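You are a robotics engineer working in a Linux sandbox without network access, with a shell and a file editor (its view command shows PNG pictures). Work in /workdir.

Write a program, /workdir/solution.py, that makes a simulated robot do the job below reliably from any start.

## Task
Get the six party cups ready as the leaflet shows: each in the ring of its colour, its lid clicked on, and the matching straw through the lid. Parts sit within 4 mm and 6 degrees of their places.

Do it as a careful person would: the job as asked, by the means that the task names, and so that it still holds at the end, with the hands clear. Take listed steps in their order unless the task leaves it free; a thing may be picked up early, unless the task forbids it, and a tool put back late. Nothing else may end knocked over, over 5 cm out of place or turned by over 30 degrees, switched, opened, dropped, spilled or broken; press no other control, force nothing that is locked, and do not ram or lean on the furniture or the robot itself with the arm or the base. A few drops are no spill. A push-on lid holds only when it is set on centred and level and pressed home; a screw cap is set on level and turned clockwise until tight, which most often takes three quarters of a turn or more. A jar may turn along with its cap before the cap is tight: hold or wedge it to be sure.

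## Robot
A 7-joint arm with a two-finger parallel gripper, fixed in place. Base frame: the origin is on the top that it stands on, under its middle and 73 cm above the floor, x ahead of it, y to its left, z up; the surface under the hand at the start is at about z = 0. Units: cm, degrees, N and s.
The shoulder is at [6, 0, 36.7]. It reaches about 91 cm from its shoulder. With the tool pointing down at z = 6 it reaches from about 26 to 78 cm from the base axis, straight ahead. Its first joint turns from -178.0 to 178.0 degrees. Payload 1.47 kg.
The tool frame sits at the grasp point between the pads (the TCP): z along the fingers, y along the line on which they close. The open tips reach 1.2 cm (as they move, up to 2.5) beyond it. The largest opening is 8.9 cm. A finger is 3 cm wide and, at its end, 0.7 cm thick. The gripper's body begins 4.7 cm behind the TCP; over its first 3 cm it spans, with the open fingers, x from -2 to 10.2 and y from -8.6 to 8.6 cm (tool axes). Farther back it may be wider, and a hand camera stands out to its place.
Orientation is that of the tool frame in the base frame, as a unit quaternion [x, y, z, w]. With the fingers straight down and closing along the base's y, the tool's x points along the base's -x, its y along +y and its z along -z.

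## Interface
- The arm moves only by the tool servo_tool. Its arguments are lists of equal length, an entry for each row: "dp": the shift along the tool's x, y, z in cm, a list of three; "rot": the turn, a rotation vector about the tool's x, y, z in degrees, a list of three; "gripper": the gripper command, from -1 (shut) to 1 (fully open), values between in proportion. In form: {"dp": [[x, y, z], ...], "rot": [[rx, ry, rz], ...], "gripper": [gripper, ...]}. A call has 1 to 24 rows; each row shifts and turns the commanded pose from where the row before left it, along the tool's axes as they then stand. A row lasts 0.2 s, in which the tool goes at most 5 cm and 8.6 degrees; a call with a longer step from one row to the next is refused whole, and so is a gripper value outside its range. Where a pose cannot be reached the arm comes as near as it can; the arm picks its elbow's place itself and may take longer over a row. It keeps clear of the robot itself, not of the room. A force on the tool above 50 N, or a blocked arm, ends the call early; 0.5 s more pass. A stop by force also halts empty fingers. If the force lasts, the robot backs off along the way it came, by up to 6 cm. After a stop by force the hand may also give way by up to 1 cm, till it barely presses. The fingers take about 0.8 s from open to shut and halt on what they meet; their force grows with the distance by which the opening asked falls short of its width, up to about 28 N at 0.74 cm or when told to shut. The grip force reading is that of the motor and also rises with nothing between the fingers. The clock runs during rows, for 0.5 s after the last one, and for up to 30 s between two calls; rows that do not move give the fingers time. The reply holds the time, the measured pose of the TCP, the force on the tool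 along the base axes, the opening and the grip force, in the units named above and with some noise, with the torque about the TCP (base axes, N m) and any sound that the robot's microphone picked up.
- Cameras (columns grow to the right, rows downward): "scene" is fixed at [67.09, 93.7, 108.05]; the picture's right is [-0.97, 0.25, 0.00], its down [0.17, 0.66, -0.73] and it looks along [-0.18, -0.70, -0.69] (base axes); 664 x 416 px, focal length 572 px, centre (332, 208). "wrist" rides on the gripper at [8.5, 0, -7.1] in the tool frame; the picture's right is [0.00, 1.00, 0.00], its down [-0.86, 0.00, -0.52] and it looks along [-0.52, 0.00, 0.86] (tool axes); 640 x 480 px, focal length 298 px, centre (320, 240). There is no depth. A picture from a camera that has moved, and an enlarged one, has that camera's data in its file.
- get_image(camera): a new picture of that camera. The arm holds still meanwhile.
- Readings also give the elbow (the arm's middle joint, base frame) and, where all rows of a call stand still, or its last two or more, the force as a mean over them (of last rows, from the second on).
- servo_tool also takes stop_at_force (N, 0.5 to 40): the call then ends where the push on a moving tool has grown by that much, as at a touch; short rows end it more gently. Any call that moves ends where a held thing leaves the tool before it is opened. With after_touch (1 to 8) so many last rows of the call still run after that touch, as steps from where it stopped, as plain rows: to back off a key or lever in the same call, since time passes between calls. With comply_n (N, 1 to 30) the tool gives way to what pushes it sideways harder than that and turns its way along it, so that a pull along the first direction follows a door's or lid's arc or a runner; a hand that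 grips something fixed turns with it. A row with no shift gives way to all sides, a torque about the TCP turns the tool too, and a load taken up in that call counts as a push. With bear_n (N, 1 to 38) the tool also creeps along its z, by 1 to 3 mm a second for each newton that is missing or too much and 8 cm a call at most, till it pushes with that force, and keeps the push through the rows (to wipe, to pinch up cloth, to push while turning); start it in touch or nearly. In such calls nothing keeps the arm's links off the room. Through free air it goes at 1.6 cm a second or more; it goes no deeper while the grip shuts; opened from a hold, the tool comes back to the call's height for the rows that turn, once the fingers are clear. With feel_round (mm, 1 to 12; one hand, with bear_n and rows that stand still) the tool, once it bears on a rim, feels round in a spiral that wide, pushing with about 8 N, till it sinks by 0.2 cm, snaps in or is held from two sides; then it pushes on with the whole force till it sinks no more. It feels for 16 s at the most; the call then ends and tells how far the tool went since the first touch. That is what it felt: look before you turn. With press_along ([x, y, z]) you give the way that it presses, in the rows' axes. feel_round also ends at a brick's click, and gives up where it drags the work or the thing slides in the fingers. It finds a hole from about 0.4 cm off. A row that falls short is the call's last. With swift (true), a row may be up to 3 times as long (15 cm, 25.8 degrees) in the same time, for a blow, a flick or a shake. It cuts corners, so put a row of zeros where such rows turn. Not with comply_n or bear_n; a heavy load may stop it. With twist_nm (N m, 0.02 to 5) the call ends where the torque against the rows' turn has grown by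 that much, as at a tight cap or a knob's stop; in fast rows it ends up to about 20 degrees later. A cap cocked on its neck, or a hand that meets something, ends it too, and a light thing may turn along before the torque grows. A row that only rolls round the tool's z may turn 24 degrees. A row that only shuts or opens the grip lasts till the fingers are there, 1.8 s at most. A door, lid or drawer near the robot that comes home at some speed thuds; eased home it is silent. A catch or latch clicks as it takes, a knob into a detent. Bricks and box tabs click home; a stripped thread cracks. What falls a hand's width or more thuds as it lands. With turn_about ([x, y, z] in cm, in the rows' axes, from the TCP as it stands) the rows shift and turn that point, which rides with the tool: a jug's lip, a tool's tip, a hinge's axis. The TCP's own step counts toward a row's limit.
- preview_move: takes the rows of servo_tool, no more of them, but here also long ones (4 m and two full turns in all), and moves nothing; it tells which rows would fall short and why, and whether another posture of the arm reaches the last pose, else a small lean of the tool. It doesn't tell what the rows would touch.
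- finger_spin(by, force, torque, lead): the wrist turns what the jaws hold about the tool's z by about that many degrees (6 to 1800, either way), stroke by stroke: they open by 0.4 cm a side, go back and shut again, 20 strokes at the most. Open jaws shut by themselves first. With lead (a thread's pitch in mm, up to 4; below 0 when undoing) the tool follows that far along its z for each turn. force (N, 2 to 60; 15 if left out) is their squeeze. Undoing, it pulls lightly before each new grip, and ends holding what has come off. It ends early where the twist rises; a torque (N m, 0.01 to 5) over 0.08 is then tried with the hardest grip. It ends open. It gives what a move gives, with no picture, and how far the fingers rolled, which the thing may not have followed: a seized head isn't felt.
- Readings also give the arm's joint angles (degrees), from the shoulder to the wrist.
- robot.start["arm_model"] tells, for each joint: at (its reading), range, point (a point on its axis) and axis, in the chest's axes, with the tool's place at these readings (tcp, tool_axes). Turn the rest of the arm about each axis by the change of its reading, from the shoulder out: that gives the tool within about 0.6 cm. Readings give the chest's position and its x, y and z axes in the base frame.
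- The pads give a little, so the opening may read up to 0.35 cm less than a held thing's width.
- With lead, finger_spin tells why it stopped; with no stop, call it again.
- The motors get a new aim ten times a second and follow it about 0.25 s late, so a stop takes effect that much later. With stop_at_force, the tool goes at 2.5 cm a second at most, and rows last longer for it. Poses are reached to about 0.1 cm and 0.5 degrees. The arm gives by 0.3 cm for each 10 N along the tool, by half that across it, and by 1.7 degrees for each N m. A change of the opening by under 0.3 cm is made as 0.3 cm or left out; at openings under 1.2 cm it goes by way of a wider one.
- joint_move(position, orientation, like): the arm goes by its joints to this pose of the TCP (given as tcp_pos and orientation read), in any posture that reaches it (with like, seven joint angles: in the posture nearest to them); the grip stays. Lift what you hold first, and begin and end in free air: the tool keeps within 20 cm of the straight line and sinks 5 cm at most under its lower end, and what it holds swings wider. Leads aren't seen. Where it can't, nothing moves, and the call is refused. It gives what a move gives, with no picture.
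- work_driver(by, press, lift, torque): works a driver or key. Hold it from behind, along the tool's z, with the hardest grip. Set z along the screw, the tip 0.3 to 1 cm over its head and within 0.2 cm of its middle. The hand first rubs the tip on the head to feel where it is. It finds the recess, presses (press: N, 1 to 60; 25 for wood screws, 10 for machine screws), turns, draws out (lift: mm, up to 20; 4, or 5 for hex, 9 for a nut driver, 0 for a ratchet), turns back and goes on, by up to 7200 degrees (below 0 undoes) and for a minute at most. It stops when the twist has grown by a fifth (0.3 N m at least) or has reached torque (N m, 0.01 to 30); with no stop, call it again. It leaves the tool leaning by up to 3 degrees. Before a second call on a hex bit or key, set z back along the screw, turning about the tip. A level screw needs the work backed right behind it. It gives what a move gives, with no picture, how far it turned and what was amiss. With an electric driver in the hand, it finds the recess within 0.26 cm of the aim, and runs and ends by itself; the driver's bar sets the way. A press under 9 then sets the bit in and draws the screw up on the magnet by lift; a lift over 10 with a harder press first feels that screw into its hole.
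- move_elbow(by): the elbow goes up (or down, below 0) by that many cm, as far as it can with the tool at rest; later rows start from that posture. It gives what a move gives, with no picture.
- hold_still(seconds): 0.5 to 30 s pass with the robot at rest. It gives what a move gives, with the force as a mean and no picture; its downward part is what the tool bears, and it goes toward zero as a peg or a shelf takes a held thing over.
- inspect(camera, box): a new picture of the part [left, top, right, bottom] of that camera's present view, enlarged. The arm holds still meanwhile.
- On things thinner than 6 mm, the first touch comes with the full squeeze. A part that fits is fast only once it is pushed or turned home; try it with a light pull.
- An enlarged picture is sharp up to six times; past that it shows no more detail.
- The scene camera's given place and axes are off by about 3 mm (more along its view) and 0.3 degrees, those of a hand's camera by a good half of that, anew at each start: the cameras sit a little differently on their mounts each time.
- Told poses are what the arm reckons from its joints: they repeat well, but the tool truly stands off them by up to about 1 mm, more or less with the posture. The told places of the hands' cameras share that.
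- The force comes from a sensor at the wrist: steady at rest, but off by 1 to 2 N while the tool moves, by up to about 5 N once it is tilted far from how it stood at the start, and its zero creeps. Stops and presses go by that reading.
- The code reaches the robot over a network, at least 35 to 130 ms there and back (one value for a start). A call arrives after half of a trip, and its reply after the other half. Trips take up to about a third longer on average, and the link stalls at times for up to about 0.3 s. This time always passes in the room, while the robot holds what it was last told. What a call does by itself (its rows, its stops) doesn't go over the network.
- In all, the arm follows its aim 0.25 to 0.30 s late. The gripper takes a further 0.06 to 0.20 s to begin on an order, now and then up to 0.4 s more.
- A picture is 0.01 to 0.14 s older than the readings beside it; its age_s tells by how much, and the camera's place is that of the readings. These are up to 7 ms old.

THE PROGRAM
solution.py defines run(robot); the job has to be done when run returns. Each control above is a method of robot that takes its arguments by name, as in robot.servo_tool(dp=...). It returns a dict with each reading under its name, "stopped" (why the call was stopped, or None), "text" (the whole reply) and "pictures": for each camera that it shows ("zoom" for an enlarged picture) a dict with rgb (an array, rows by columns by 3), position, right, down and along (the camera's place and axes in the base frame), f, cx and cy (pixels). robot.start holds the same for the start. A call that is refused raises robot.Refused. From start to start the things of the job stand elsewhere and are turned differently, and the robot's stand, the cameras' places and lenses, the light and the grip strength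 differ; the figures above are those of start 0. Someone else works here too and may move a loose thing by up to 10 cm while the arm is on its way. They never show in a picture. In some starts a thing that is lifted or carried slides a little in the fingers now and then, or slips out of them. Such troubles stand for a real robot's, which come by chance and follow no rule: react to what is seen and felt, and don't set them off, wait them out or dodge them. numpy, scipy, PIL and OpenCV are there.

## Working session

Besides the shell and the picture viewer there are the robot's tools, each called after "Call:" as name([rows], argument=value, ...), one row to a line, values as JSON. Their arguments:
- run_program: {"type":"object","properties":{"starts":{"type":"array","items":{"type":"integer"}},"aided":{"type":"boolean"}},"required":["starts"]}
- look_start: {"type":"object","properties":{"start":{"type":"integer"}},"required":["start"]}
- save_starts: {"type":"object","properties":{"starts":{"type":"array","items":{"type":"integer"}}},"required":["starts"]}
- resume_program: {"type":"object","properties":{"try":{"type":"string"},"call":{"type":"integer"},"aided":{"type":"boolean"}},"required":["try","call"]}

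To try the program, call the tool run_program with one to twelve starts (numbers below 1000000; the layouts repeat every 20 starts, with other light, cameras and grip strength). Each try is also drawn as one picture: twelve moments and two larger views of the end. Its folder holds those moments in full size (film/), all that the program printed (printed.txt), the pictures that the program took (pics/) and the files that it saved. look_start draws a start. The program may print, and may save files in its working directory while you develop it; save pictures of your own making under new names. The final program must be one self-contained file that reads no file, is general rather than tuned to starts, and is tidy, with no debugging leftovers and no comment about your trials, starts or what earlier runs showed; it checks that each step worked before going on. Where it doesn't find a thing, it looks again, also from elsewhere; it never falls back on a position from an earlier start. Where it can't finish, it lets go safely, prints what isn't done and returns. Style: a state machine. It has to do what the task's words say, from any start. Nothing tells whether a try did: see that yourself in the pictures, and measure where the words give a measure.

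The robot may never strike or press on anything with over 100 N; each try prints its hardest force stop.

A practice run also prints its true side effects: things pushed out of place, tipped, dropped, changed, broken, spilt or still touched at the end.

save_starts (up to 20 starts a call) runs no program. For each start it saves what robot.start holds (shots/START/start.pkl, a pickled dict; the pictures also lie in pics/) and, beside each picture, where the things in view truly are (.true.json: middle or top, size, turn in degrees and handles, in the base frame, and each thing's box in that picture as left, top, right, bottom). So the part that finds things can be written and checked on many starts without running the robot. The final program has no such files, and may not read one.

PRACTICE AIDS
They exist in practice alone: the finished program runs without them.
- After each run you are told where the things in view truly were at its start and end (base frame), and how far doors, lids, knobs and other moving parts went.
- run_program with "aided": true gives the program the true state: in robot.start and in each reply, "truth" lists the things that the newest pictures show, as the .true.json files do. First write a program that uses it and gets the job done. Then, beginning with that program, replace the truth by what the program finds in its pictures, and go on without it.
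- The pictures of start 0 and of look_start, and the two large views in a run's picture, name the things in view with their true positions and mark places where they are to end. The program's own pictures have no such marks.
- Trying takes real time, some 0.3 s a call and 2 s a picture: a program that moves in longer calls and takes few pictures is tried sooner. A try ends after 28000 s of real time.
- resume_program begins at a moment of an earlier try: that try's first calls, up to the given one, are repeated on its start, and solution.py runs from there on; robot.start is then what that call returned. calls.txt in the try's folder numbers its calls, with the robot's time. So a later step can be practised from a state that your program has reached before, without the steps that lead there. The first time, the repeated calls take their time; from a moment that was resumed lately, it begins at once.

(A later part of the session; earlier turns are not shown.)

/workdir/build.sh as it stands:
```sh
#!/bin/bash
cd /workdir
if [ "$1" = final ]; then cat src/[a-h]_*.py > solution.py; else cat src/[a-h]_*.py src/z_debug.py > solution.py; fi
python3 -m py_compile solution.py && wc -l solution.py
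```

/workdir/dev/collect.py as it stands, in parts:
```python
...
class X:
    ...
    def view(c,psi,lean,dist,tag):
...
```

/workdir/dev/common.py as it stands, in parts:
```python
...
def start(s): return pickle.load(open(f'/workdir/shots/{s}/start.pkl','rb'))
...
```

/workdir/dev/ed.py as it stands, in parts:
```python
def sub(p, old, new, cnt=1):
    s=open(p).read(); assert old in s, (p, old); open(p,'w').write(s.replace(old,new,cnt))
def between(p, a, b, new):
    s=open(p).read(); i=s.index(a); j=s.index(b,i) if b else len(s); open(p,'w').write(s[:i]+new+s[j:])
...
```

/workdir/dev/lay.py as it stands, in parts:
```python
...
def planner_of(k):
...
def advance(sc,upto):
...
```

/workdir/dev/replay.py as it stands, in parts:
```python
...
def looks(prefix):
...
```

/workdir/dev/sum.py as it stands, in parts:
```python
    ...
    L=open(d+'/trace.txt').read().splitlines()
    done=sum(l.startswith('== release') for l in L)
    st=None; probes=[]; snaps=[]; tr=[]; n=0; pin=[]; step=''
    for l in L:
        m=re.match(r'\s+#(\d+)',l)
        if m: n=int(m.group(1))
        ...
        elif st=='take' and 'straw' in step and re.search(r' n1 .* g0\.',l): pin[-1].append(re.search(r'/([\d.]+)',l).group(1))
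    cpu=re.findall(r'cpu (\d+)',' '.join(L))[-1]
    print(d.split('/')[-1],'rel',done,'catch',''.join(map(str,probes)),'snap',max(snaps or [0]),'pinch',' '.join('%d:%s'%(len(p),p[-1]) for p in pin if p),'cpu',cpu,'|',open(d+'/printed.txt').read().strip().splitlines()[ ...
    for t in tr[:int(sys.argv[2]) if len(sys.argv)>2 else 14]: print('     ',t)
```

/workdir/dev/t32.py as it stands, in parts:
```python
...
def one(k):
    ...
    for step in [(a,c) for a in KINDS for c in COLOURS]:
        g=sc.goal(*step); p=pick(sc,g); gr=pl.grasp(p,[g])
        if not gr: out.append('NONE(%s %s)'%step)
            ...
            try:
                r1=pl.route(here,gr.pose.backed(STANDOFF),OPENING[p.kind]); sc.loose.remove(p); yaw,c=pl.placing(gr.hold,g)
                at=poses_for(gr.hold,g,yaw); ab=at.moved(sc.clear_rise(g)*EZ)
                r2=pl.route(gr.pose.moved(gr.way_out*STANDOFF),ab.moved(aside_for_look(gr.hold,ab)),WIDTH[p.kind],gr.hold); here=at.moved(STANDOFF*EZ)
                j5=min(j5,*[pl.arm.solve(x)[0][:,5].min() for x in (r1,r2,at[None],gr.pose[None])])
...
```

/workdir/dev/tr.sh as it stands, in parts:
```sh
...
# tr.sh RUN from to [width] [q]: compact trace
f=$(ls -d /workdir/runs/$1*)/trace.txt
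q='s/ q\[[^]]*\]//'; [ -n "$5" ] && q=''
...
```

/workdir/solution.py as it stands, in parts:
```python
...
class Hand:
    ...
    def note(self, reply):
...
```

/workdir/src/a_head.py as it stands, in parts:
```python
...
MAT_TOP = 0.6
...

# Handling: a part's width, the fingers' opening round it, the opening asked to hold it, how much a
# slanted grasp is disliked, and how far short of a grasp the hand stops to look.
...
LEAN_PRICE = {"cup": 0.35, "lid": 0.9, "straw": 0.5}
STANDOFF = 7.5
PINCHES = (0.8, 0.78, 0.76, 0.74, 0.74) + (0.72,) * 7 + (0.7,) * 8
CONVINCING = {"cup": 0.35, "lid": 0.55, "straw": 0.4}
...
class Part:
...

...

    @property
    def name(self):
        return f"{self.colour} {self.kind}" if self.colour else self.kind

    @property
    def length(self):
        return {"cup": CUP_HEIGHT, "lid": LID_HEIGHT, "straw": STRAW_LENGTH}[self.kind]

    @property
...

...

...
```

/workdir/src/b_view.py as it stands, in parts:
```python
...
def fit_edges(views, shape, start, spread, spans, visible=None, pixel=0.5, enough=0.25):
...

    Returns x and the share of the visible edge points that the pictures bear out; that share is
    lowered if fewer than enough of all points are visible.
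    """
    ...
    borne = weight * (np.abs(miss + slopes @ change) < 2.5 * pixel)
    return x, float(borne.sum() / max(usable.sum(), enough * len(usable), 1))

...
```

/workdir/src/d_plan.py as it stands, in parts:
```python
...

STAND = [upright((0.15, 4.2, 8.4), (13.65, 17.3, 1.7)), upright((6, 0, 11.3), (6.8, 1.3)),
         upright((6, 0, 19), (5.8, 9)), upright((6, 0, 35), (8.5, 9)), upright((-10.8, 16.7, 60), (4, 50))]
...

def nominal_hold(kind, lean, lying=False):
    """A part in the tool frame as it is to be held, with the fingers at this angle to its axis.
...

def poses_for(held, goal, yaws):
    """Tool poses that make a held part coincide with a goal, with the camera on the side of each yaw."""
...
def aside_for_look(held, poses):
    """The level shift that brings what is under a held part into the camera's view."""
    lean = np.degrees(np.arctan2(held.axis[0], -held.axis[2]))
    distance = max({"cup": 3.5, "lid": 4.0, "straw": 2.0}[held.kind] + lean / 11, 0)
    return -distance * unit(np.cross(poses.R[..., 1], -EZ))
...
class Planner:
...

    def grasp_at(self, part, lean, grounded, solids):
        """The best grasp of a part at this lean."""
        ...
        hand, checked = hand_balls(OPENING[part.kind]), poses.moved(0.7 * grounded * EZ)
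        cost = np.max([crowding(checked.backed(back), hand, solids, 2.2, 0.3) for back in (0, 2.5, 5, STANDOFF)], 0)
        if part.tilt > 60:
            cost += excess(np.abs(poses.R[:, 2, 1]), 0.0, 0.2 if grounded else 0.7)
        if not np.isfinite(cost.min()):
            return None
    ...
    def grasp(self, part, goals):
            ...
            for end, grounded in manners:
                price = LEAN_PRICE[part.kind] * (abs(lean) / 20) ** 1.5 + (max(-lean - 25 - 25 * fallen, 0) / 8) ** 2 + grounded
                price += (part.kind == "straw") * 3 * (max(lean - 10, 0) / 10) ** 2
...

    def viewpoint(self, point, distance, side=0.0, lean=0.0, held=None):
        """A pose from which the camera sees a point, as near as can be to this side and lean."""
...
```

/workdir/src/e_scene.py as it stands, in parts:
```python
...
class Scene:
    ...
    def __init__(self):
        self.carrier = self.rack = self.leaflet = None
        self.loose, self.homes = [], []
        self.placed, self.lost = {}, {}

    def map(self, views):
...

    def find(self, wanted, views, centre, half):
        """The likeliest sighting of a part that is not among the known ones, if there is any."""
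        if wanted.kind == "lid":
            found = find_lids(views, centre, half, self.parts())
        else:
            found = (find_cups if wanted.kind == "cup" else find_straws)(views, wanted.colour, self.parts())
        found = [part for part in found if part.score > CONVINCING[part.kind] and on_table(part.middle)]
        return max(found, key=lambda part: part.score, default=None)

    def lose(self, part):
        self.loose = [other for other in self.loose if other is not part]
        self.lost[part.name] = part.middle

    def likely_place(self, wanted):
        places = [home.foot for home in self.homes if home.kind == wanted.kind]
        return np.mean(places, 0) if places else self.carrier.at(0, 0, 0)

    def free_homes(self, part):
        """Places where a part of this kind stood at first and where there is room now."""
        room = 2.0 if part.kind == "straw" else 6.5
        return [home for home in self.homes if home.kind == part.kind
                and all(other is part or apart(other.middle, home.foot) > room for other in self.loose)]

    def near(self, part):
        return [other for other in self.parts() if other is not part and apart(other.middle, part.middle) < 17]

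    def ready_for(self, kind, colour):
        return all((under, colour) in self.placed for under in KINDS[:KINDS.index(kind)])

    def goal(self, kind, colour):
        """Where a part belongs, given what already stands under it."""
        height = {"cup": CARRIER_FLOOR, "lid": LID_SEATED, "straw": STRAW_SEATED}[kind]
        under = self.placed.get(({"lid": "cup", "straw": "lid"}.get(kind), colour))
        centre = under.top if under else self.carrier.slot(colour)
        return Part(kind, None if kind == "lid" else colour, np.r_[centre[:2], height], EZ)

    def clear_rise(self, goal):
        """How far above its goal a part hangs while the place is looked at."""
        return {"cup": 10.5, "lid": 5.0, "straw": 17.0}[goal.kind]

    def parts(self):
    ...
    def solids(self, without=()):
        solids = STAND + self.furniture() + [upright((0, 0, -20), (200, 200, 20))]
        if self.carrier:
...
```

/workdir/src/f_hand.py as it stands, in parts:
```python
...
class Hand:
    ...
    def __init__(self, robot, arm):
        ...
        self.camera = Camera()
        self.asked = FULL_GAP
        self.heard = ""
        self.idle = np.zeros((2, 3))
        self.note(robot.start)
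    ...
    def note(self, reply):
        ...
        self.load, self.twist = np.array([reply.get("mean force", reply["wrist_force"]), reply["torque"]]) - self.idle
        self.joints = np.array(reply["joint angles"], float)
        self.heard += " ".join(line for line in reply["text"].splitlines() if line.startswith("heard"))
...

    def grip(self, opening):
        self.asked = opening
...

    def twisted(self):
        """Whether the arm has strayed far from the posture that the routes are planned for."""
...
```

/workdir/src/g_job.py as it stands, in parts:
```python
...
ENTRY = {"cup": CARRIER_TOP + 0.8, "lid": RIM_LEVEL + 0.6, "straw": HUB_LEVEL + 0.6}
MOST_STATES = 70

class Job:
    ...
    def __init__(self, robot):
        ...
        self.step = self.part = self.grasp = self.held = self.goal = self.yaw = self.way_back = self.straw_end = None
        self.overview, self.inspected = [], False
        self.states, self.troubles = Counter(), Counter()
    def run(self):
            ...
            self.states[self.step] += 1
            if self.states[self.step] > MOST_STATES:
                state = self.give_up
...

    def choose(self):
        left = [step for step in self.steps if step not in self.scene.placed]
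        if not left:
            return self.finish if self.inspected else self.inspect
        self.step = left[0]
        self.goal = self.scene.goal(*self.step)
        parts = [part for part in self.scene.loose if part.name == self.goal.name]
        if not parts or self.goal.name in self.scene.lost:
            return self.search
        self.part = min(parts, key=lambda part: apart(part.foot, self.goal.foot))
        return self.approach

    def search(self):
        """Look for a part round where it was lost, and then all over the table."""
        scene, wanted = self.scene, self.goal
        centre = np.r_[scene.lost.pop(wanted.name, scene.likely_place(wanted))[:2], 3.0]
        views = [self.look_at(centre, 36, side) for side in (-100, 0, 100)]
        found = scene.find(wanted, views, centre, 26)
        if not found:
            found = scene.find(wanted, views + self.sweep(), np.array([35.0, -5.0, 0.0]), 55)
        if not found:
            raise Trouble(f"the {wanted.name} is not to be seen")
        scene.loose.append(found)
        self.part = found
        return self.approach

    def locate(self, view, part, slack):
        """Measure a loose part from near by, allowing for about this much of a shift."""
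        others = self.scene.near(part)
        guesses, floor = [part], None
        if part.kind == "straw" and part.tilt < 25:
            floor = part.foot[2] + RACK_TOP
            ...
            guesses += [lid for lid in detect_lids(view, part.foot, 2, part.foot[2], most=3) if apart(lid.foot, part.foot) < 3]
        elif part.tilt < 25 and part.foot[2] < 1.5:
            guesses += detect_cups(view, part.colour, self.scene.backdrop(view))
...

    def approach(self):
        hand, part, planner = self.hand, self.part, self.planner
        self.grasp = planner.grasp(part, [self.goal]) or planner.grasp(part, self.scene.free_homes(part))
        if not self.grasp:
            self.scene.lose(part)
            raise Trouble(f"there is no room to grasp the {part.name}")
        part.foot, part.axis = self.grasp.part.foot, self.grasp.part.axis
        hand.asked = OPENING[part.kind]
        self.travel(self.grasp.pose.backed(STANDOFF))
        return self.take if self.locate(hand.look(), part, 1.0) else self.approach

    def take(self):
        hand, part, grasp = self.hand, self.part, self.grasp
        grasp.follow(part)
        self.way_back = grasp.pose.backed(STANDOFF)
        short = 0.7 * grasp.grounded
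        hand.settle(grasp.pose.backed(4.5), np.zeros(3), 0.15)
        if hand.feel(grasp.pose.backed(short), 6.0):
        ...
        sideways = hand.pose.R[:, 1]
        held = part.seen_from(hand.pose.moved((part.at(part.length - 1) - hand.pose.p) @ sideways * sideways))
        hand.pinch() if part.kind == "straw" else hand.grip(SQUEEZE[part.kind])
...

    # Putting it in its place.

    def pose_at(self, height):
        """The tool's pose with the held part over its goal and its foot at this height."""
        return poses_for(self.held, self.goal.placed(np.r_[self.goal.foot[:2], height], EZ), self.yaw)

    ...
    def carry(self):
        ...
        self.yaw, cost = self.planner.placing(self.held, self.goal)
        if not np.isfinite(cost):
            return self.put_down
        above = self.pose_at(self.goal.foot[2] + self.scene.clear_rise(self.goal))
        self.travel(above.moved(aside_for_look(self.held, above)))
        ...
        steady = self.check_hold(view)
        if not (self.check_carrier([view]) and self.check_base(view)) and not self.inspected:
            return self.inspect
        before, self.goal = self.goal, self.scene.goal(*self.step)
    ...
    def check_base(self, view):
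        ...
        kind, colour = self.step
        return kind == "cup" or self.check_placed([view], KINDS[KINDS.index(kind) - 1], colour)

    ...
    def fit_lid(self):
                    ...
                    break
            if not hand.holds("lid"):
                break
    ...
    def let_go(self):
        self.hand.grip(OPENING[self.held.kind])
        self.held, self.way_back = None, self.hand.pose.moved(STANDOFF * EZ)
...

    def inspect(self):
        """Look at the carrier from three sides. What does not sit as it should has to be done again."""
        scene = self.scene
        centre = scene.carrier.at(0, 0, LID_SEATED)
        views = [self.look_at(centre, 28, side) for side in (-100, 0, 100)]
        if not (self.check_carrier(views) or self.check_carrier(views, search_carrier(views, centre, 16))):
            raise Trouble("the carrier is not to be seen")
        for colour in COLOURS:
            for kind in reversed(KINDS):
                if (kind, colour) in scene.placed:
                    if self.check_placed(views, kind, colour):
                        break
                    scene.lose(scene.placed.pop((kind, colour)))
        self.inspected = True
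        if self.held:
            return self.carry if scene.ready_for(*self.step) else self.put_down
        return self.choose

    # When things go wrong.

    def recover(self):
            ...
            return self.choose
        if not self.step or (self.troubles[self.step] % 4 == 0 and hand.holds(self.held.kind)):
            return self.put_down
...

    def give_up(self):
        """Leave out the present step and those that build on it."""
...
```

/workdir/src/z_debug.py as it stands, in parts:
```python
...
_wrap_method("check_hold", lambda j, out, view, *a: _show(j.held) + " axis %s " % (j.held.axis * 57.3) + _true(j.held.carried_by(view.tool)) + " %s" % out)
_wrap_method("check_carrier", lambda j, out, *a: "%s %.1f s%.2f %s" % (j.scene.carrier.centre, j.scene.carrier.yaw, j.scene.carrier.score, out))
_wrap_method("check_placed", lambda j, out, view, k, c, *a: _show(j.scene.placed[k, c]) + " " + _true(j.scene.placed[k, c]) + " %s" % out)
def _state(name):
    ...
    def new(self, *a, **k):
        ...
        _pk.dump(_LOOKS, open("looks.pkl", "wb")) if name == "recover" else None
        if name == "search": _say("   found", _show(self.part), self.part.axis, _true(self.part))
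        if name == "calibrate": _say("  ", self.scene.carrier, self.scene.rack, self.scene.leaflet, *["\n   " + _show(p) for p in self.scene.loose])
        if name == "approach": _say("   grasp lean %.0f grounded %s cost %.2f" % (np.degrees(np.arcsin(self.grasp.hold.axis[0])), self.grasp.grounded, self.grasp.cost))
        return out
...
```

View /workdir/view/a.png

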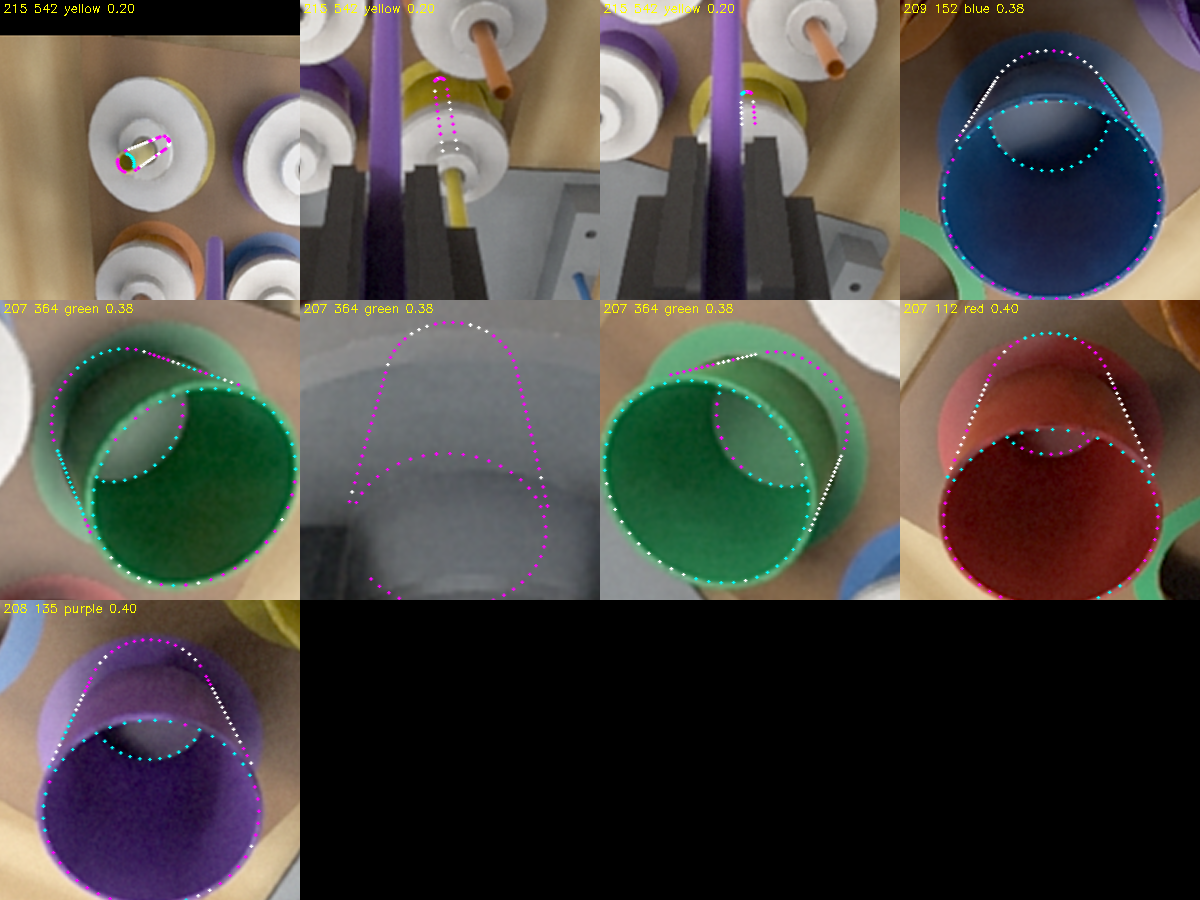

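```bash
cd /workdir; cp -r src src_w5; cd dev; python3 - <<'EOF'
from ed import *
# ---- head
between(A,"# Handling: a part's width","LEAN_PRICE",'''# Handling: how much a slanted grasp is disliked, how far short of a grasp the hand stops to look, the
# openings tried on a straw, and the score from which a part counts as seen.
''')
sub(A,'''    @property
    def tilt(self):
        return angle_between(self.axis, EZ)
''','''    @property
    def tilt(self):
        return angle_between(self.axis, EZ)

    @property
    def fallen(self):
        return self.tilt > 25
''')
sub(B,'''lowered if fewer than enough of all points are visible.''','''lowered if fewer than enough of one picture's points are visible.''')
sub(B,'enough * len(usable), 1)','enough * len(usable) / len(views), 1)')
# ---- planner
between(D,'def nominal_hold(','def poses_for(','''def nominal_hold(kind, lean, lower=0.0, grounded=False):
    """A part in the tool frame as it is to be held: the fingers at this angle to its axis, and this much lower than usual.

    A lid is taken by its hub, or from its open side by its skirt. A straw that lies on something is
    taken with the pads' lowest corner.
    """
    sine, cosine = np.sin(np.radians(lean)), np.cos(np.radians(lean))
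    if kind == "lid" and cosine < 0:
        height, point = 0.35, (0, 0, tip_reach(2 * LID_RADIUS) - 0.7)
    elif kind == "lid":
        aside = np.clip(-2.0 * sine, -0.7, 0.7)
        height, point = LID_DISC + 0.17 + (1.5 - abs(aside)) * abs(sine), (aside, 0, tip_reach(2 * HUB_RADIUS))
    elif kind == "cup":
        height, point = CUP_HEIGHT - 0.6, (0, 0, 0.3)
    elif grounded:
        corner = np.array([1.5 * np.sign(lean), 0, tip_reach(2 * STRAW_RADIUS)])
        height, point = STRAW_LENGTH - 1.2, corner - STRAW_RADIUS * np.sign(lean) * np.array([cosine, 0, sine])
    else:
        height, point = STRAW_LENGTH - 1.4, (0, 0, 0.6)
    axis = np.array([sine, 0, -cosine])
    return Part(kind, None, point - (height - lower) * axis, axis)


def lean_of(held):
    return float(np.degrees(np.arctan2(held.axis[0], -held.axis[2])))


def girth(held):
    """How wide a held part is between the fingers."""
    if held.kind == "cup":
        return 2 * float(np.interp(1.7 - held.foot @ held.axis, (0, CUP_HEIGHT), (CUP_FOOT, CUP_RIM)))
    return 2 * (STRAW_RADIUS if held.kind == "straw" else LID_RADIUS if held.axis[2] > 0 else HUB_RADIUS)


def opening(width):
    """The fingers' gap round a part of this width."""
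    return max(width + 1.5, 2.6)


def working_holds(part):
    """(price, lean, lower) of the holds with which a part can be fitted in its place."""
    low, high = STRAW_LEANS if part.kind == "straw" else (-60 - 25 * part.fallen, 60 + 25 * part.fallen)
    return [(LEAN_PRICE[part.kind] * (abs(lean) / 20) ** 1.5 + (max(-lean - 25 - 25 * part.fallen, 0) / 8) ** 2
             + (part.kind == "straw") * 3 * (max(lean - 10, 0) / 10) ** 2, lean, 0.0) for lean in range(low, high + 1, 5)]


def spare_holds(part):
    """(price, lean, lower) of the holds with which a part can be moved elsewhere or turned over."""
    if part.kind == "lid":
        return [(abs(wrap(lean - 145 * (part.tilt > 90))) / 15, lean, 0.0) for lean in range(-175, 180, 10)]
    leans, places = (range(-150, 151, 15), (0, 2.3, 4.6, 6.9)) if part.kind == "cup" else (range(-90, 1, 15), (0, 3, 6))
    return [(((abs(lean) - part.tilt) / 40) ** 2 + abs(lower - places[1]) / 6, lean, lower) for lean in leans for lower in places]


''')
sub(A,'STANDOFF = 7.5\n','STRAW_LEANS = (-50, 20)\nSTANDOFF = 7.5\n')
between(A,"# Handling:","LEAN_PRICE",'''# Handling: how much a slanted grasp is disliked, the slants at which a held straw's tip is in view, how
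# far short of a grasp the hand stops to look, the openings tried on a straw, and the score of a part seen.
''')
sub(D,'''    lean = np.degrees(np.arctan2(held.axis[0], -held.axis[2]))
    distance = max({"cup": 3.5, "lid": 4.0, "straw": 2.0}[held.kind] + lean / 11, 0)''','''    distance = max({"cup": 3.5, "lid": 4.0, "straw": 2.0}[held.kind] + lean_of(held) / 11, 0)''')
between(D,'    def grasp_at(','    def viewpoint(','''    def grasp_at(self, part, hold, grounded, solids):
        """The best grasp of a part with this hold."""
        yaws = np.degrees(np.arctan2(part.axis[1], part.axis[0])) + np.arange(0, 360, 7.5)
        poses = poses_for(hold, part, yaws)
        hand, checked = hand_balls(opening(girth(hold))), poses.moved(0.7 * grounded * EZ)
        cost = excess(np.abs(poses.R[:, 2, 1]), 0.0, 0.3 if grounded else 0.8) * (part.tilt > 60)
        cost = np.nan_to_num(cost, nan=0.0, posinf=np.inf)
        cost += np.max([crowding(checked.backed(back), hand, solids, 2.2, 0.3) for back in (0, 2.5, 5, STANDOFF)], 0)
        if not np.isfinite(cost.min()):
            return None
        cost += self.side_cost(poses) + self.strain(poses) + self.strain(poses.backed(STANDOFF))
        up = EZ if part.fallen else part.axis
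        sunk = not part.fallen and min(solid.distance(part.at(0.5)) for solid in solids) < 0
        ways = [unit(up - share * (poses.R[..., 2] + up)) for share in ((0.0,) if sunk else (0.0, 1.0, 1.5))]
        lifts = np.array([np.max([np.maximum(crowding(poses.moved(way * rise), hand_balls(girth(hold)), solids, 2.0, 0.2),
                                             crowding(poses.moved(way * rise), part_balls(hold), solids, 2.0, -0.7))
                                  for rise in np.linspace(4.6 if sunk else 2.5, STANDOFF, 3)], 0) for way in ways])
        best = int(np.argmin(cost + lifts.min(0)))
        return Grasp(part, hold, poses[best], ways[lifts[:, best].argmin()][best], grounded, float(cost[best] + lifts[:, best].min()))

    def placing(self, held, goal):
        """The best side for the camera while a held part is put at its goal, and the cost of it."""
        yaws = bearing(goal.foot) + np.arange(-165, 181, 7.5)
        poses = poses_for(held, goal, yaws)
        above = poses.moved(self.scene.clear_rise(goal) * EZ)
        look = above.moved(aside_for_look(held, above))
        under = [part for part in self.scene.placed.values() if apart(part.foot, goal.foot) < CUP_RIM]
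        hand, solids = hand_balls(opening(girth(held))), self.scene.solids(without=under)
        cost = np.max([crowding(each, hand, solids, 2.2, 0.3) for each in (poses, poses.moved(3 * EZ), above, look)], 0)
        if np.isfinite(cost.min()):
            cost += self.side_cost(poses) + np.max([self.strain(each) for each in (poses, above, look)], 0)
            cost += crowding(look, part_balls(held), solids, 1.5, 0.5)
        return yaws[cost.argmin()], float(cost.min())

    def grasp(self, part, goal=None, without=()):
        """The best grasp for taking a part to its goal or, with no goal, just for moving it; or None."""
        solids, manners = self.scene.solids(without=[part, *without]), [(part, False)]
        if part.kind == "straw" and part.fallen:
            manners = [(end, grounded) for end in (part, part.flipped()) for grounded in (False, True)]
        best, least = None, np.inf
        for price, lean, lower in sorted(working_holds(part) if goal else spare_holds(part)):
            for end, grounded in manners:
                hold = nominal_hold(part.kind, lean, lower, grounded)
                grasp = self.grasp_at(end, hold, grounded, solids) if price + grounded < least else None
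                if grasp and grasp.cost + price + grounded < least:
                    grasp.cost += price + grounded + (self.placing(hold, goal)[1] if goal else 0)
                    if grasp.cost < least:
                        best, least = grasp, grasp.cost
        return best

    def blocker(self, part):
        """The nearest of the loose cups and lids that keep the hand from a part, or None."""
        others = [other for other in self.scene.near(part) if other in self.scene.loose and other.kind != "straw"]
        if others and self.grasp(part, without=others):
            return min(others, key=lambda other: apart(other.middle, part.middle))
        return None

    def resting_place(self, held, goal):
        """Where to leave a held part so that it is easily taken to its goal, and the camera's side for it."""
        doubtful = []
        for place in self.scene.resting_places(held):
            yaw, cost = self.placing(held, place)
            if cost < 6:
                grasp = self.grasp(place, goal) if place.fallen and held.kind != "lid" else None
                doubtful.append((grasp.cost if grasp else np.inf, len(doubtful), place, yaw))
                if not place.fallen or held.kind == "lid" or len(doubtful) == 6:
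                    break
        if not doubtful:
            raise Trouble(f"there is no room to put the {held.name} down")
        return min(doubtful)[2:]

''')
sub(D,'''        cost = excess(np.abs(poses.R[:, 2, 1]), 0.0, 0.3 if grounded else 0.8) * (part.tilt > 60)
        cost = np.nan_to_num(cost, nan=0.0, posinf=np.inf)
        cost += np.max([crowding(checked.backed(back), hand, solids, 2.2, 0.3) for back in (0, 2.5, 5, STANDOFF)], 0)
''','''        cost = np.max([crowding(checked.backed(back), hand, solids, 2.2, 0.3) for back in (0, 2.5, 5, STANDOFF)], 0)
        if part.tilt > 60:
            cost += excess(np.abs(poses.R[:, 2, 1]), 0.0, 0.3 if grounded else 0.8)
''')
# ---- scene
sub(E,'''        self.loose, self.homes = [], []
        self.placed, self.lost = {}, {}
''','''        self.loose, self.lost, self.homes = [], [], []
        self.placed = {}
''')
between(E,'    def find(self','    def near(','''    def find(self, wanted, views, centre, half):
        """The likeliest sighting of a part that is not among the known ones, if there is any."""
        if wanted.kind == "lid":
            found = find_lids(views, centre, half, self.parts())
        elif wanted.kind == "cup":
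            found = find_cups(views, wanted.colour, self.parts())
        else:
            found = find_straws(views, wanted.colour, self.parts())
            racked = [fit_part(views, wanted.placed(hole.foot, EZ), 0.3, 1.5, (5, 3, 2), others=self.near(hole), floor=RACK_TOP + 0.6)
                      for hole in self.free_holes() if any(view.sees(hole.top) for view in views)]
            found = [straw for straw in racked if straw.score > 0.55] or found
        found = [part for part in found if part.score > CONVINCING[part.kind] and on_table(part.middle)]
        return max(found, key=lambda part: part.score, default=None)

    def lose(self, part):
        self.loose = [other for other in self.loose if other is not part]
        self.lost.append(part)

    def likely_place(self, wanted):
        places = [home.foot for home in self.homes if home.kind == wanted.kind]
        return wanted.placed(np.mean(places, 0), EZ) if places else wanted

    def free_holes(self):
        """The places in the rack that are empty now."""
        return [home for home in self.homes if home.kind == "straw" and all(apart(other.middle, home.foot) > 2 for other in self.loose)]

    def free_spots(self):
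        """Points with much room round them, within the area in which the set was laid out."""
        area = cv2.convexHull(np.float32([home.foot[:2] for home in self.homes] + [self.carrier.centre[:2]]))
        points = level_grid(self.carrier.centre, 60, 2.0, 2.0).reshape(-1, 3)
        inside = np.array([cv2.pointPolygonTest(area, (x, y), True) for x, y, _ in points])
        room = np.min([solid.distance(points) for solid in self.solids() if solid is not TABLE], 0)
        merit = np.minimum(np.minimum(room, inside + 9), 13) - np.array([abs(reach(point) - 45) for point in points]) / 10
        spots = []
        for index in np.argsort(-merit):
            if len(spots) < 4 and inside[index] > -2 and room[index] > 4 and all(apart(points[index], spot) > 6 for spot in spots):
                spots.append(points[index])
        return spots

    def resting_places(self, part):
        """Poses in which a part may be let go, the handiest first. A lid let go at a slant drops flat."""
        places = [part.placed(hole.foot, EZ) for hole in self.free_holes() if part.kind == "straw"]
        spots, solids = self.free_spots(), [solid for solid in self.solids() if solid is not TABLE]
        for tilt in {"cup": (0, 86, 180), "lid": (0, 45, 65, 80, 180), "straw": (90, 55)}[part.kind]:
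            for spot in spots:
                for yaw in (180, 120, -120, 60, -60, 0) if tilt % 180 else (0,):
                    axis = turn(tilt * heading(bearing(spot) + yaw + 90)) @ EZ
                    place = part.placed(spot - part.length / 2 * axis, axis)
                    points = np.vstack([part_hull(place), place.top])
                    if min(solid.distance(points).min() for solid in solids) > 1.5:
                        places.append(place.placed(place.foot + (MAT_TOP - points[:, 2].min()) * EZ, axis))
        return places

''')
sub(E,'''STAND + self.furniture() + [upright((0, 0, -20), (200, 200, 20))]''','''STAND + self.furniture() + [TABLE]''')
sub(D,'STAND = [','TABLE = upright((0, 0, -20), (200, 200, 20))\nSTAND = [')
sub(E,'''        return {"cup": 10.5, "lid": 5.0, "straw": 17.0}[goal.kind]''','''        return STANDOFF if goal.fallen else {"cup": 10.5, "lid": 5.0, "straw": 17.0}[goal.kind]''')
# ---- hand
sub(F,'''        self.asked = FULL_GAP
        self.heard = ""
''','''        self.asked = self.width = FULL_GAP
        self.heard, self.dropped = "", False
''')
sub(F,'''        self.joints = np.array(''','''        self.dropped |= "left the tool" in (self.stopped or "")
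        self.joints = np.array(''')
between(F,'    def grip(self','    def twisted(','''    def grip(self, gap):
        self.asked = gap
        self.servo(self.pose[None], still=0)

    def seize(self, width):
        """Close hard on a lid's hub, gently on a thin wall, and on a straw by small degrees till it is just felt."""
        self.width, self.dropped = width, False
        if width > 2 * STRAW_RADIUS:
            self.grip(width - 0.55 if width > 2 * HUB_RADIUS else 0.0)
            return
        for gap in PINCHES:
            self.grip(1.4)
            self.grip(gap)
            if self.squeeze > 0.55:
                break

    def empty(self):
        """Whether the fingers surely hold nothing. A straw may be held too lightly to be felt."""
        return self.dropped or not -0.47 < self.gap - self.width < 0.2

    def holds(self):
        return self.squeeze > 0.35 and not self.empty()

''')
# ---- job
sub(G,'MOST_STATES = 70','MOST_STATES, MOST_TROUBLES = 110, 14')
sub(G,'self.overview, self.inspected = [], False','self.overview, self.inspected, self.errand = [], False, False')
sub(G,'if self.states[self.step] > MOST_STATES:','if self.states[self.step] > MOST_STATES or self.troubles[self.step] > MOST_TROUBLES:')
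between(G,'    def choose(self):','    def locate(','''    def choose(self):
        left = [step for step in self.steps if step not in self.scene.placed]
        if not left:
            return self.finish if self.inspected else self.inspect
        self.step = left[0]
        self.goal = self.scene.goal(*self.step)
        parts = [part for part in self.scene.loose if part.name == self.goal.name]
        if self.scene.lost or not parts:
            return self.search
        self.part = min(parts, key=lambda part: apart(part.foot, self.goal.foot))
        return self.approach

    def look_round(self, point, distance, sides=(-100, 0, 100)):
        return [self.look_at(point, distance, side) for side in sides]

    def search(self):
        """Look for a part round where it was lost, and then all over the table."""
        scene = self.scene
        wanted = scene.lost.pop() if scene.lost else scene.likely_place(self.goal)
        centre = np.r_[wanted.middle[:2], 3.0]
        views = self.look_round(centre, 36)
        found = scene.find(wanted, views, centre, 26) or scene.find(wanted, views + self.sweep(), np.array([35.0, -5.0, 0.0]), 55)
        if not found:
            raise Trouble(f"the {wanted.name} is not to be seen")
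        scene.loose.append(found)
        return self.choose

''')
sub(G,'if part.kind == "straw" and part.tilt < 25:','if part.kind == "straw" and not part.fallen:')
sub(G,'elif part.tilt < 25 and part.foot[2] < 1.5:','elif not part.fallen and part.foot[2] < 1.5:')
between(G,'    def approach(self):','    def take(self):','''    def approach(self):
        """Go to a part. One that cannot be taken to its goal as it lies, or that is in the way, is first moved elsewhere."""
        hand, part, planner = self.hand, self.part, self.planner
        direct = planner.grasp(part, self.goal) if part.name == self.goal.name else None
        self.grasp, self.errand = direct or planner.grasp(part), not direct
        if not self.grasp:
            self.part = planner.blocker(part)
            if self.part:
                return self.approach
            self.scene.lose(part)
            raise Trouble(f"there is no room to grasp the {part.name}")
        part.foot, part.axis = self.grasp.part.foot, self.grasp.part.axis
        hand.asked = opening(girth(self.grasp.hold))
        self.travel(self.grasp.pose.backed(STANDOFF))
        return self.take if self.locate(hand.look(), part, 1.0) else self.approach

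''')
between(G,'        held = part.seen_from(hand.pose.moved(','    # Putting it in its place.','''        held = part.seen_from(hand.pose.moved((part.at(-grasp.hold.foot @ grasp.hold.axis) - hand.pose.p) @ sideways * sideways))
        hand.seize(girth(grasp.hold))
        if not hand.holds():
            hand.grip(opening(hand.width))
            raise Trouble(f"the fingers missed the {part.name}")
        self.held, self.way_back = held, hand.pose.moved(grasp.way_out * STANDOFF)
        self.scene.loose.remove(part)
        hand.glide(self.way_back, 2.0)
        return self.put_down if self.errand else self.carry

    def write_off(self):
        """Take the held part as lost."""
        part, self.held = self.held.carried_by(self.hand.pose), None
        self.scene.lose(part)
        raise Trouble(f"the {part.name} has left the fingers")

    def check_hold(self, view):
        """Measure how the held part sits in the fingers; tells whether that is about as before."""
        before = self.held.carried_by(view.tool)
        seen = fit_held(view, before)
        shown = seen.score > CONVINCING[seen.kind]
        if self.hand.empty() or not (shown or self.hand.holds()):
            self.write_off()
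        if not shown:
            raise Trouble(f"the {seen.name} is not seen well in the fingers")
        self.held = seen.seen_from(view.tool)
        return angle_between(seen.axis, before.axis) < 6

''')
sub(G,'self.goal.placed(np.r_[self.goal.foot[:2], height], EZ), self.yaw)','self.goal.placed(np.r_[self.goal.foot[:2], height], self.goal.axis), self.yaw)')
sub(G,'''        if not np.isfinite(cost):
            return self.put_down
''','''        if not np.isfinite(cost) or self.held.kind == "straw" and not STRAW_LEANS[0] - 7 < lean_of(self.held) < STRAW_LEANS[1] + 10:
            return self.put_down
''')
sub(G,'''        if not (self.check_carrier([view]) and self.check_base(view)) and not self.inspected:
''','''        rings = self.check_carrier([view])
        if not (rings if self.held.kind == "cup" else self.check_base(view)) and not self.inspected:
''')
sub(G,'''return kind == "cup" or self.check_placed([view]''','''return self.check_placed([view]''')
sub(G,'if not hand.holds("lid"):','if hand.empty():')
sub(G,'self.hand.grip(OPENING[self.held.kind])','self.hand.grip(opening(self.hand.width))')
between(G,'    def inspect(self):','    # When things go wrong.','''    def inspect(self):
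        """Look at the carrier from several sides. What does not sit as it should has to be done again."""
        scene = self.scene
        centre = scene.carrier.at(0, 0, LID_SEATED)
        views = self.look_round(centre, 28)
        if not (self.check_carrier(views) or self.check_carrier(views, search_carrier(views, centre, 16))):
            raise Trouble("the carrier is not to be seen")
        for colour in self.step[1:] if self.held else COLOURS:
            for kind in [kind for kind in reversed(KINDS) if (kind, colour) in scene.placed]:
                top = scene.placed[kind, colour].top
                if self.check_placed(views, kind, colour) or self.check_placed(self.look_round(top, 24, (140, 50, -50)), kind, colour):
                    break
                scene.lose(scene.placed.pop((kind, colour)))
        self.inspected = True
        if self.held:
            return self.carry if scene.ready_for(*self.step) else self.put_down
        return self.choose

''')
between(G,'        if not self.step or (self.troubles','    def give_up(','''        if self.errand or not self.step or self.troubles[self.step] % 4 == 0:
            return self.put_down
        self.check_hold(hand.look())
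        return self.carry

    def put_down(self):
        """Leave the held part at a free place, to take it anew."""
        hand, held = self.hand, self.held
        if hand.empty():
            self.write_off()
        self.errand = True
        self.goal, self.yaw = self.planner.resting_place(held, self.scene.goal(held.kind, held.colour or COLOURS[0]))
        self.travel(self.pose_at(self.goal.foot[2] + STANDOFF))
        self.way_back = hand.pose
        if not hand.feel(self.pose_at(self.goal.foot[2] + 0.6), 5.0):
            hand.feel(self.pose_at(self.goal.foot[2] - MAT_TOP - 0.3), 3.0, 0.12)
        self.scene.lose(held.carried_by(hand.pose))
        self.let_go()
        hand.glide(self.way_back)
        return self.choose

''')
sub(Z,'''        if name == "search": _say("   found", _show(self.part), self.part.axis, _true(self.part))''','''        if name == "search": _p = self.scene.loose[-1]; _say("   found", _show(_p), _p.axis, _true(_p))
        if name == "put_down": _say("   put at", _show(self.goal), self.goal.axis)''')
sub(Z,'''        if name == "approach": _say("   grasp lean %.0f grounded %s cost %.2f" % (np.degrees(np.arcsin(self.grasp.hold.axis[0])), self.grasp.grounded, self.grasp.cost))''','''        if name == "approach" and self.grasp: _say("   grasp %s lean %.0f at %.1f grounded %s errand %s cost %.2f" % (self.part.name, lean_of(self.grasp.hold), -self.grasp.hold.foot @ self.grasp.hold.axis, self.grasp.grounded, self.errand, self.grasp.cost))''')
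sub(Z,'_wrap_method("check_carrier"','_wrap_method("check_carrier"')
EOF
grep -n "OPENING\|WIDTH\[\|SQUEEZE\|free_homes\|holds(" ../src/*.py; cd ..; ./build.sh
cd dev; python3 - <<'EOF'
from replay import *
LAY=pickle.load(open('lay.pkl','rb'))
for d in sorted(glob.glob('/workdir/runs/02[45]*')):
    k=int(d.split('start')[-1])%20
    if k in LAY: continue
    l=[x for x in pickle.load(open(d+'/looks.pkl','rb')) if x['state']=='approach'][0]
    st={a:b for a,b in pickle.load(open(d+'/start.pkl','rb')).items() if a not in('pictures','truth')}
    LAY[k]=dict(fixtures=l['fixtures'],loose=l['loose'],start=st)
print({k:len(v['loose']) for k,v in sorted(LAY.items())}); pickle.dump(LAY,open('lay.pkl','wb'))
EOF
sed -i 's/gr=pl.grasp(p,\[g\])/gr=pl.grasp(p,g)/; s/OPENING\[p.kind\]/opening(girth(gr.hold))/; s/WIDTH\[p.kind\]/girth(gr.hold)/' t32.py; sed -i '/^def lean_of/d' lay.py; time python3 t32.py
```

```text
../src/d_plan.py:177:def working_holds(part):
../src/d_plan.py:184:def spare_holds(part):
../src/d_plan.py:305:        for price, lean, lower in sorted(working_holds(part) if goal else spare_holds(part)):
../src/f_hand.py:121:    def holds(self):
../src/g_job.py:181:        if not hand.holds():
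../src/g_job.py:200:        if self.hand.empty() or not (shown or self.hand.holds()):
2152 solution.py
{0: 18, 1: 18, 2: 18, 3: 18, 4: 18, 5: 18, 6: 18, 7: 18, 8: 18, 9: 18, 10: 17, 11: 18, 12: 18, 13: 18, 14: 18, 15: 18, 16: 17, 17: 18, 18: 18, 19: 18}multiprocessing.pool.RemoteTraceback: 
"""
Traceback (most recent call last):
  File "/workdir/dev/t32.py", line 6, in one
    g=sc.goal(*step); p=pick(sc,g); gr=pl.grasp(p,g)
                        ~~~~^^^^^^
  File "/workdir/dev/lay.py", line 7, in pick
    def pick(sc,goal): return min([p for p in sc.loose if p.name==goal.name],key=lambda p:apart(p.foot,goal.foot))
                              ~~~^^^^^^^^^^^^^^^^^^^^^^^^^^^^^^^^^^^^^^^^^^^^^^^^^^^^^^^^^^^^^^^^^^^^^^^^^^^^^^^^^
ValueError: min() iterable argument is empty
"""

The above exception was the direct cause of the following exception:

Traceback (most recent call last):
  File "/workdir/dev/t32.py", line 18, in <module>
    with Pool(2) as P: print('\n'.join(P.map(one,sorted(LAY))))
                                       ~~~~~^^^^^^^^^^^^^^^^^
ValueError: min() iterable argument is empty

real	3m3.760s
user	5m37.698s
sys	0m0.108s
```

```bash
cd /workdir/dev; sed -i 's/^        g=sc.goal(\*step); p=pick(sc,g)/        g=sc.goal(*step)\n        if not [p for p in sc.loose if p.name==g.name]: sc.placed[step]=g; continue\n        p=pick(sc,g)/' t32.py; cat > mc3.py <<'EOF'
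from lay import *
import sys
from multiprocessing import Pool
def case(kind,seed,flip=False):
    rng=np.random.default_rng(seed); k=[x for x in range(20) if x not in(10,16)][seed%18]; pl=planner_of(k); sc=pl.scene; c=COLOURS[rng.integers(6)]
    advance(sc,(kind,c)); goal=sc.goal(kind,c); p=pick(sc,goal); home=p.foot.copy(); sc.loose.remove(p)
    sol=[s for s in sc.solids() if s is not TABLE]
    def clear(q):
        b=part_balls(q); return min((s.distance(b[:,:3])-b[:,3]).min() for s in sol)
    for _ in range(1000):
        mid=home+max(rng.uniform(-0.5,1),0)*(goal.foot-home)+rng.normal(0,5,3); yaw=rng.uniform(0,360)
        ax={'cup':unit(heading(yaw)+0.075*EZ),'lid':-EZ if flip else EZ,'straw':heading(yaw)}[kind]; mid[2]={'cup':2.58,'lid':1.12,'straw':0.4}[kind]+0.6*(rng.random()<0.6)
        q=p.placed(mid-p.length/2*ax,ax)
        if clear(q)>0: break
    if rng.random()<(0.6 if kind!='lid' else 0.2):
        for _ in range(50):
            n=q.placed(q.foot+0.2*heading(yaw+90),ax)
            if clear(n)<0: break
            q=n
    sc.loose.append(q)
    return pl,q,goal,k
def nearest(pl,q):
    b=part_balls(q); sc=pl.scene; sol=[s for s in sc.solids(without=[q]) if s is not TABLE]; d=[(s.distance(b[:,:3])-b[:,3]).min() for s in sol]; i=int(np.argmin(d))
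    return '%s@%.1f r%.0f'%((['stand']*5+['leaflet','wall','wall','carrier','rack']+['part']*99)[i],d[i],reach(q.middle))
def one(a):
    pl,q,goal,k=case(*a); sc=pl.scene; t=time.process_time(); log=''; part=q
    for _ in range(8):
        g=pl.grasp(part,goal) if part.name==goal.name else None
        if g: return log+'D',g.cost,a[1],time.process_time()-t,lean_of(g.hold)
        g=pl.grasp(part)
        if not g:
            b=pl.blocker(part)
            if not b: return log+'none',nearest(pl,part),a[1],time.process_time()-t,0
            log+='B'; part=b; continue
        sc.loose.remove(part)
        try: place,yaw=pl.resting_place(Part(part.kind,part.colour,g.hold.foot,g.hold.axis),sc.goal(part.kind,part.colour or 'red'))
        except Trouble: return log+'norest',lean_of(g.hold),a[1],time.process_time()-t,0
        log+='R%.0f'%place.tilt
        if part.kind=='lid': place=place.placed(np.r_[place.foot[:2],0.6],EZ) if place.tilt<90 else place
        sc.loose.append(place)
        if part is q: q=place
        part=q
    return log+'loop',0,a[1],time.process_time()-t,0
if __name__=='__main__':
    kind,n=sys.argv[1],int(sys.argv[2])
    with Pool(2) as P: out=P.map(one,[(kind,s,len(sys.argv)>3) for s in range(n)],1)
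    print(kind,Counter(o[0] for o in out),'cpu',np.percentile([o[3] for o in out],[50,100]))
    print(' direct cost',np.percentile([o[1] for o in out if o[0]=='D']or[0],[25,50,75,90,100]),'after',np.percentile([o[1] for o in out if o[0][-1]=='D' and o[0]!='D']or[0],[25,50,75,100]),'leans',sorted(int(o[4]) for o in out if o[0][-1]=='D')[::4])
    print(' ',[(o[2],o[0],o[1]) for o in out if o[0][-1]!='D'])
EOF
time python3 mc3.py cup 54
```

```text
cup Counter({'D': 34, 'R86D': 13, 'none': 6, 'BR0D': 1}) cpu [ 2.33 18.89]
 direct cost [ 4.09  5.49  8.   14.96 28.7 ] after [2.19 2.78 4.31 9.72] leans [-80, -65, -50, -50, -50, -40, -14, 45, 55, 65, 75, 80]
  [(14, 'none', 'leaflet@0.5 r48'), (24, 'none', 'carrier@0.0 r60'), (26, 'none', 'wall@6.5 r88'), (33, 'none', 'carrier@0.1 r51'), (44, 'none', 'part@20.3 r95'), (52, 'none', 'carrier@0.0 r20')]
real	2m24.383s
user	4m35.201s
sys	0m0.248s
```

```bash
cd /workdir/dev; python3 - <<'EOF'
from ed import *
sub(G,'''        self.grasp, self.errand = direct or planner.grasp(part), not direct
''','''        spare = None if direct and direct.cost < 10 else planner.grasp(part)
        self.grasp = direct if not spare or direct and direct.cost < spare.cost + 10 else spare
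        self.errand = self.grasp is spare
''')
EOF
cat > hook_drop.py <<'EOF'
def _hooks(job):
    rng = np.random.default_rng(int(abs(job.hand.behind_eye.p[0] * 1e3 + job.hand.pose.p[0] * 1e3)) + _OPT.get("seed", 0)); old = Hand.servo; done = set()
    def servo(self, path, still=1, **options):
        chance = {"take": 0.3, "carry": 0.55, "line_up": 0.5}.get(_G.get("state"), 0)
        if job.held and not options and not job.errand and len(path.p) > 3 and job.held.kind in _OPT["drop"] and job.step not in done and rng.random() < chance:
            done.add(job.step); k = int(rng.integers(1, len(path.p) - 1)); rows = self.rows(path[:k + 3], 1)
            rows["gripper"][k:] = [2 * (self.width + 1.2) / FULL_GAP - 1] * (len(rows["gripper"]) - k)
            self.note(self.robot.servo_tool(**rows)); _say("   DROP", job.step, _G["state"], "from", job.held.carried_by(path[k]).foot)
            self.robot.hold_still(seconds=1.5); old(self, self.pose[None], 0); self.stopped, self.dropped = "injected", True
            return
        return old(self, path, still, **options)
    Hand.servo = servo
EOF
cat > mk.sh <<'EOF'
#!/bin/bash
# mk.sh "dict(...)" hookfile : dev build with options and a hook
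/workdir/build.sh >/dev/null; echo "_OPT.update($1)" >> /workdir/solution.py; [ -n "$2" ] && cat /workdir/dev/$2 >> /workdir/solution.py; python3 -m py_compile /workdir/solution.py && echo built
EOF
chmod +x mk.sh; ./mk.sh 'dict(troubles=45,drop=("cup","lid","straw"))' hook_drop.py
cat > drops.py <<'EOF'
#!/usr/bin/env python3
"""one line per step with trouble: drops.py 026"""
import sys,glob,re
for d in sorted(glob.glob('/workdir/runs/%s*'%sys.argv[1])):
    L=open(d+'/trace.txt').read().splitlines(); n=0; step=None; lines={}; st=''
    for l in L:
        m=re.match(r'\s+#(\d+)',l)
        if m: n=int(m.group(1))
        if l.startswith('=='): st=l.split()[1]; step=' '.join(re.findall(r"'(\w+)'",l)[::-1][:2]); lines.setdefault(step,[])
        add=lines[step].append if step is not None else None
        if l.startswith('   DROP'): add('#%d DROP z%.0f'%(n,float(l.split('from')[1].strip(' []').split()[2])))
        elif l.startswith('!!') and 'injected' not in l and not ('left the fingers' in l and lines[step] and 'DROP' in lines[step][-1]): add('#%d!%s'%(n,re.sub(r'the |; the commanded.*|(yellow|orange|red|purple|blue|green) (?=cup|straw)','',l[11:])[:44]))
        elif l.startswith('   found'):
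            m=re.search(r'found (.*?) \[(.*?)\] tilt (\S+) s(\S+) \[.*?\](?: err \[(.*?)\] true tilt (\S+))?',l); e=m.group(5) and sum(float(x)**2 for x in m.group(5).split())**.5
            add('found%s z%.0f t%.0f s%s%s'%('' if m.group(1) in step else ' '+m.group(1),float(m.group(2).split()[2]),float(m.group(3)),m.group(4),'' if e is None else ' e%.1f/t%s'%(e,m.group(6)) if e<5 else ' e?'))
        elif l.startswith('   grasp') and lines[step]:
            m=re.search(r'grasp (.*?) lean (\S+) at (\S+) grounded (\S+) errand (\S+) cost (\S+)',l); t='%s%s%s%s/%.0f'%('E' if m.group(5)=='True' else 'G','' if m.group(1) in step else ' '+m.group(1)+' ',m.group(2),'g'*(m.group(4)=='True'),float(m.group(6)))
            if t!=lines[step][-1]: add(t)
        elif l.startswith('   put at'): add('put t'+re.search(r'tilt (\d+)',l).group(1))
        elif l.startswith('== release') and lines[step]: add('OK')
        elif l.startswith(('== give_up','Traceback')): add(l[:12].upper())
    print(d.split('/')[-1],'cpu',re.findall(r'cpu (\d+)',' '.join(L))[-1],'|',open(d+'/printed.txt').read().strip().splitlines()[-1][:150])
    for k,v in lines.items():
        if v: print('  %-13s'%k,', '.join(v)[:int(sys.argv[2]) if len(sys.argv)>2 else 330])
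EOF
```

```text
built
```

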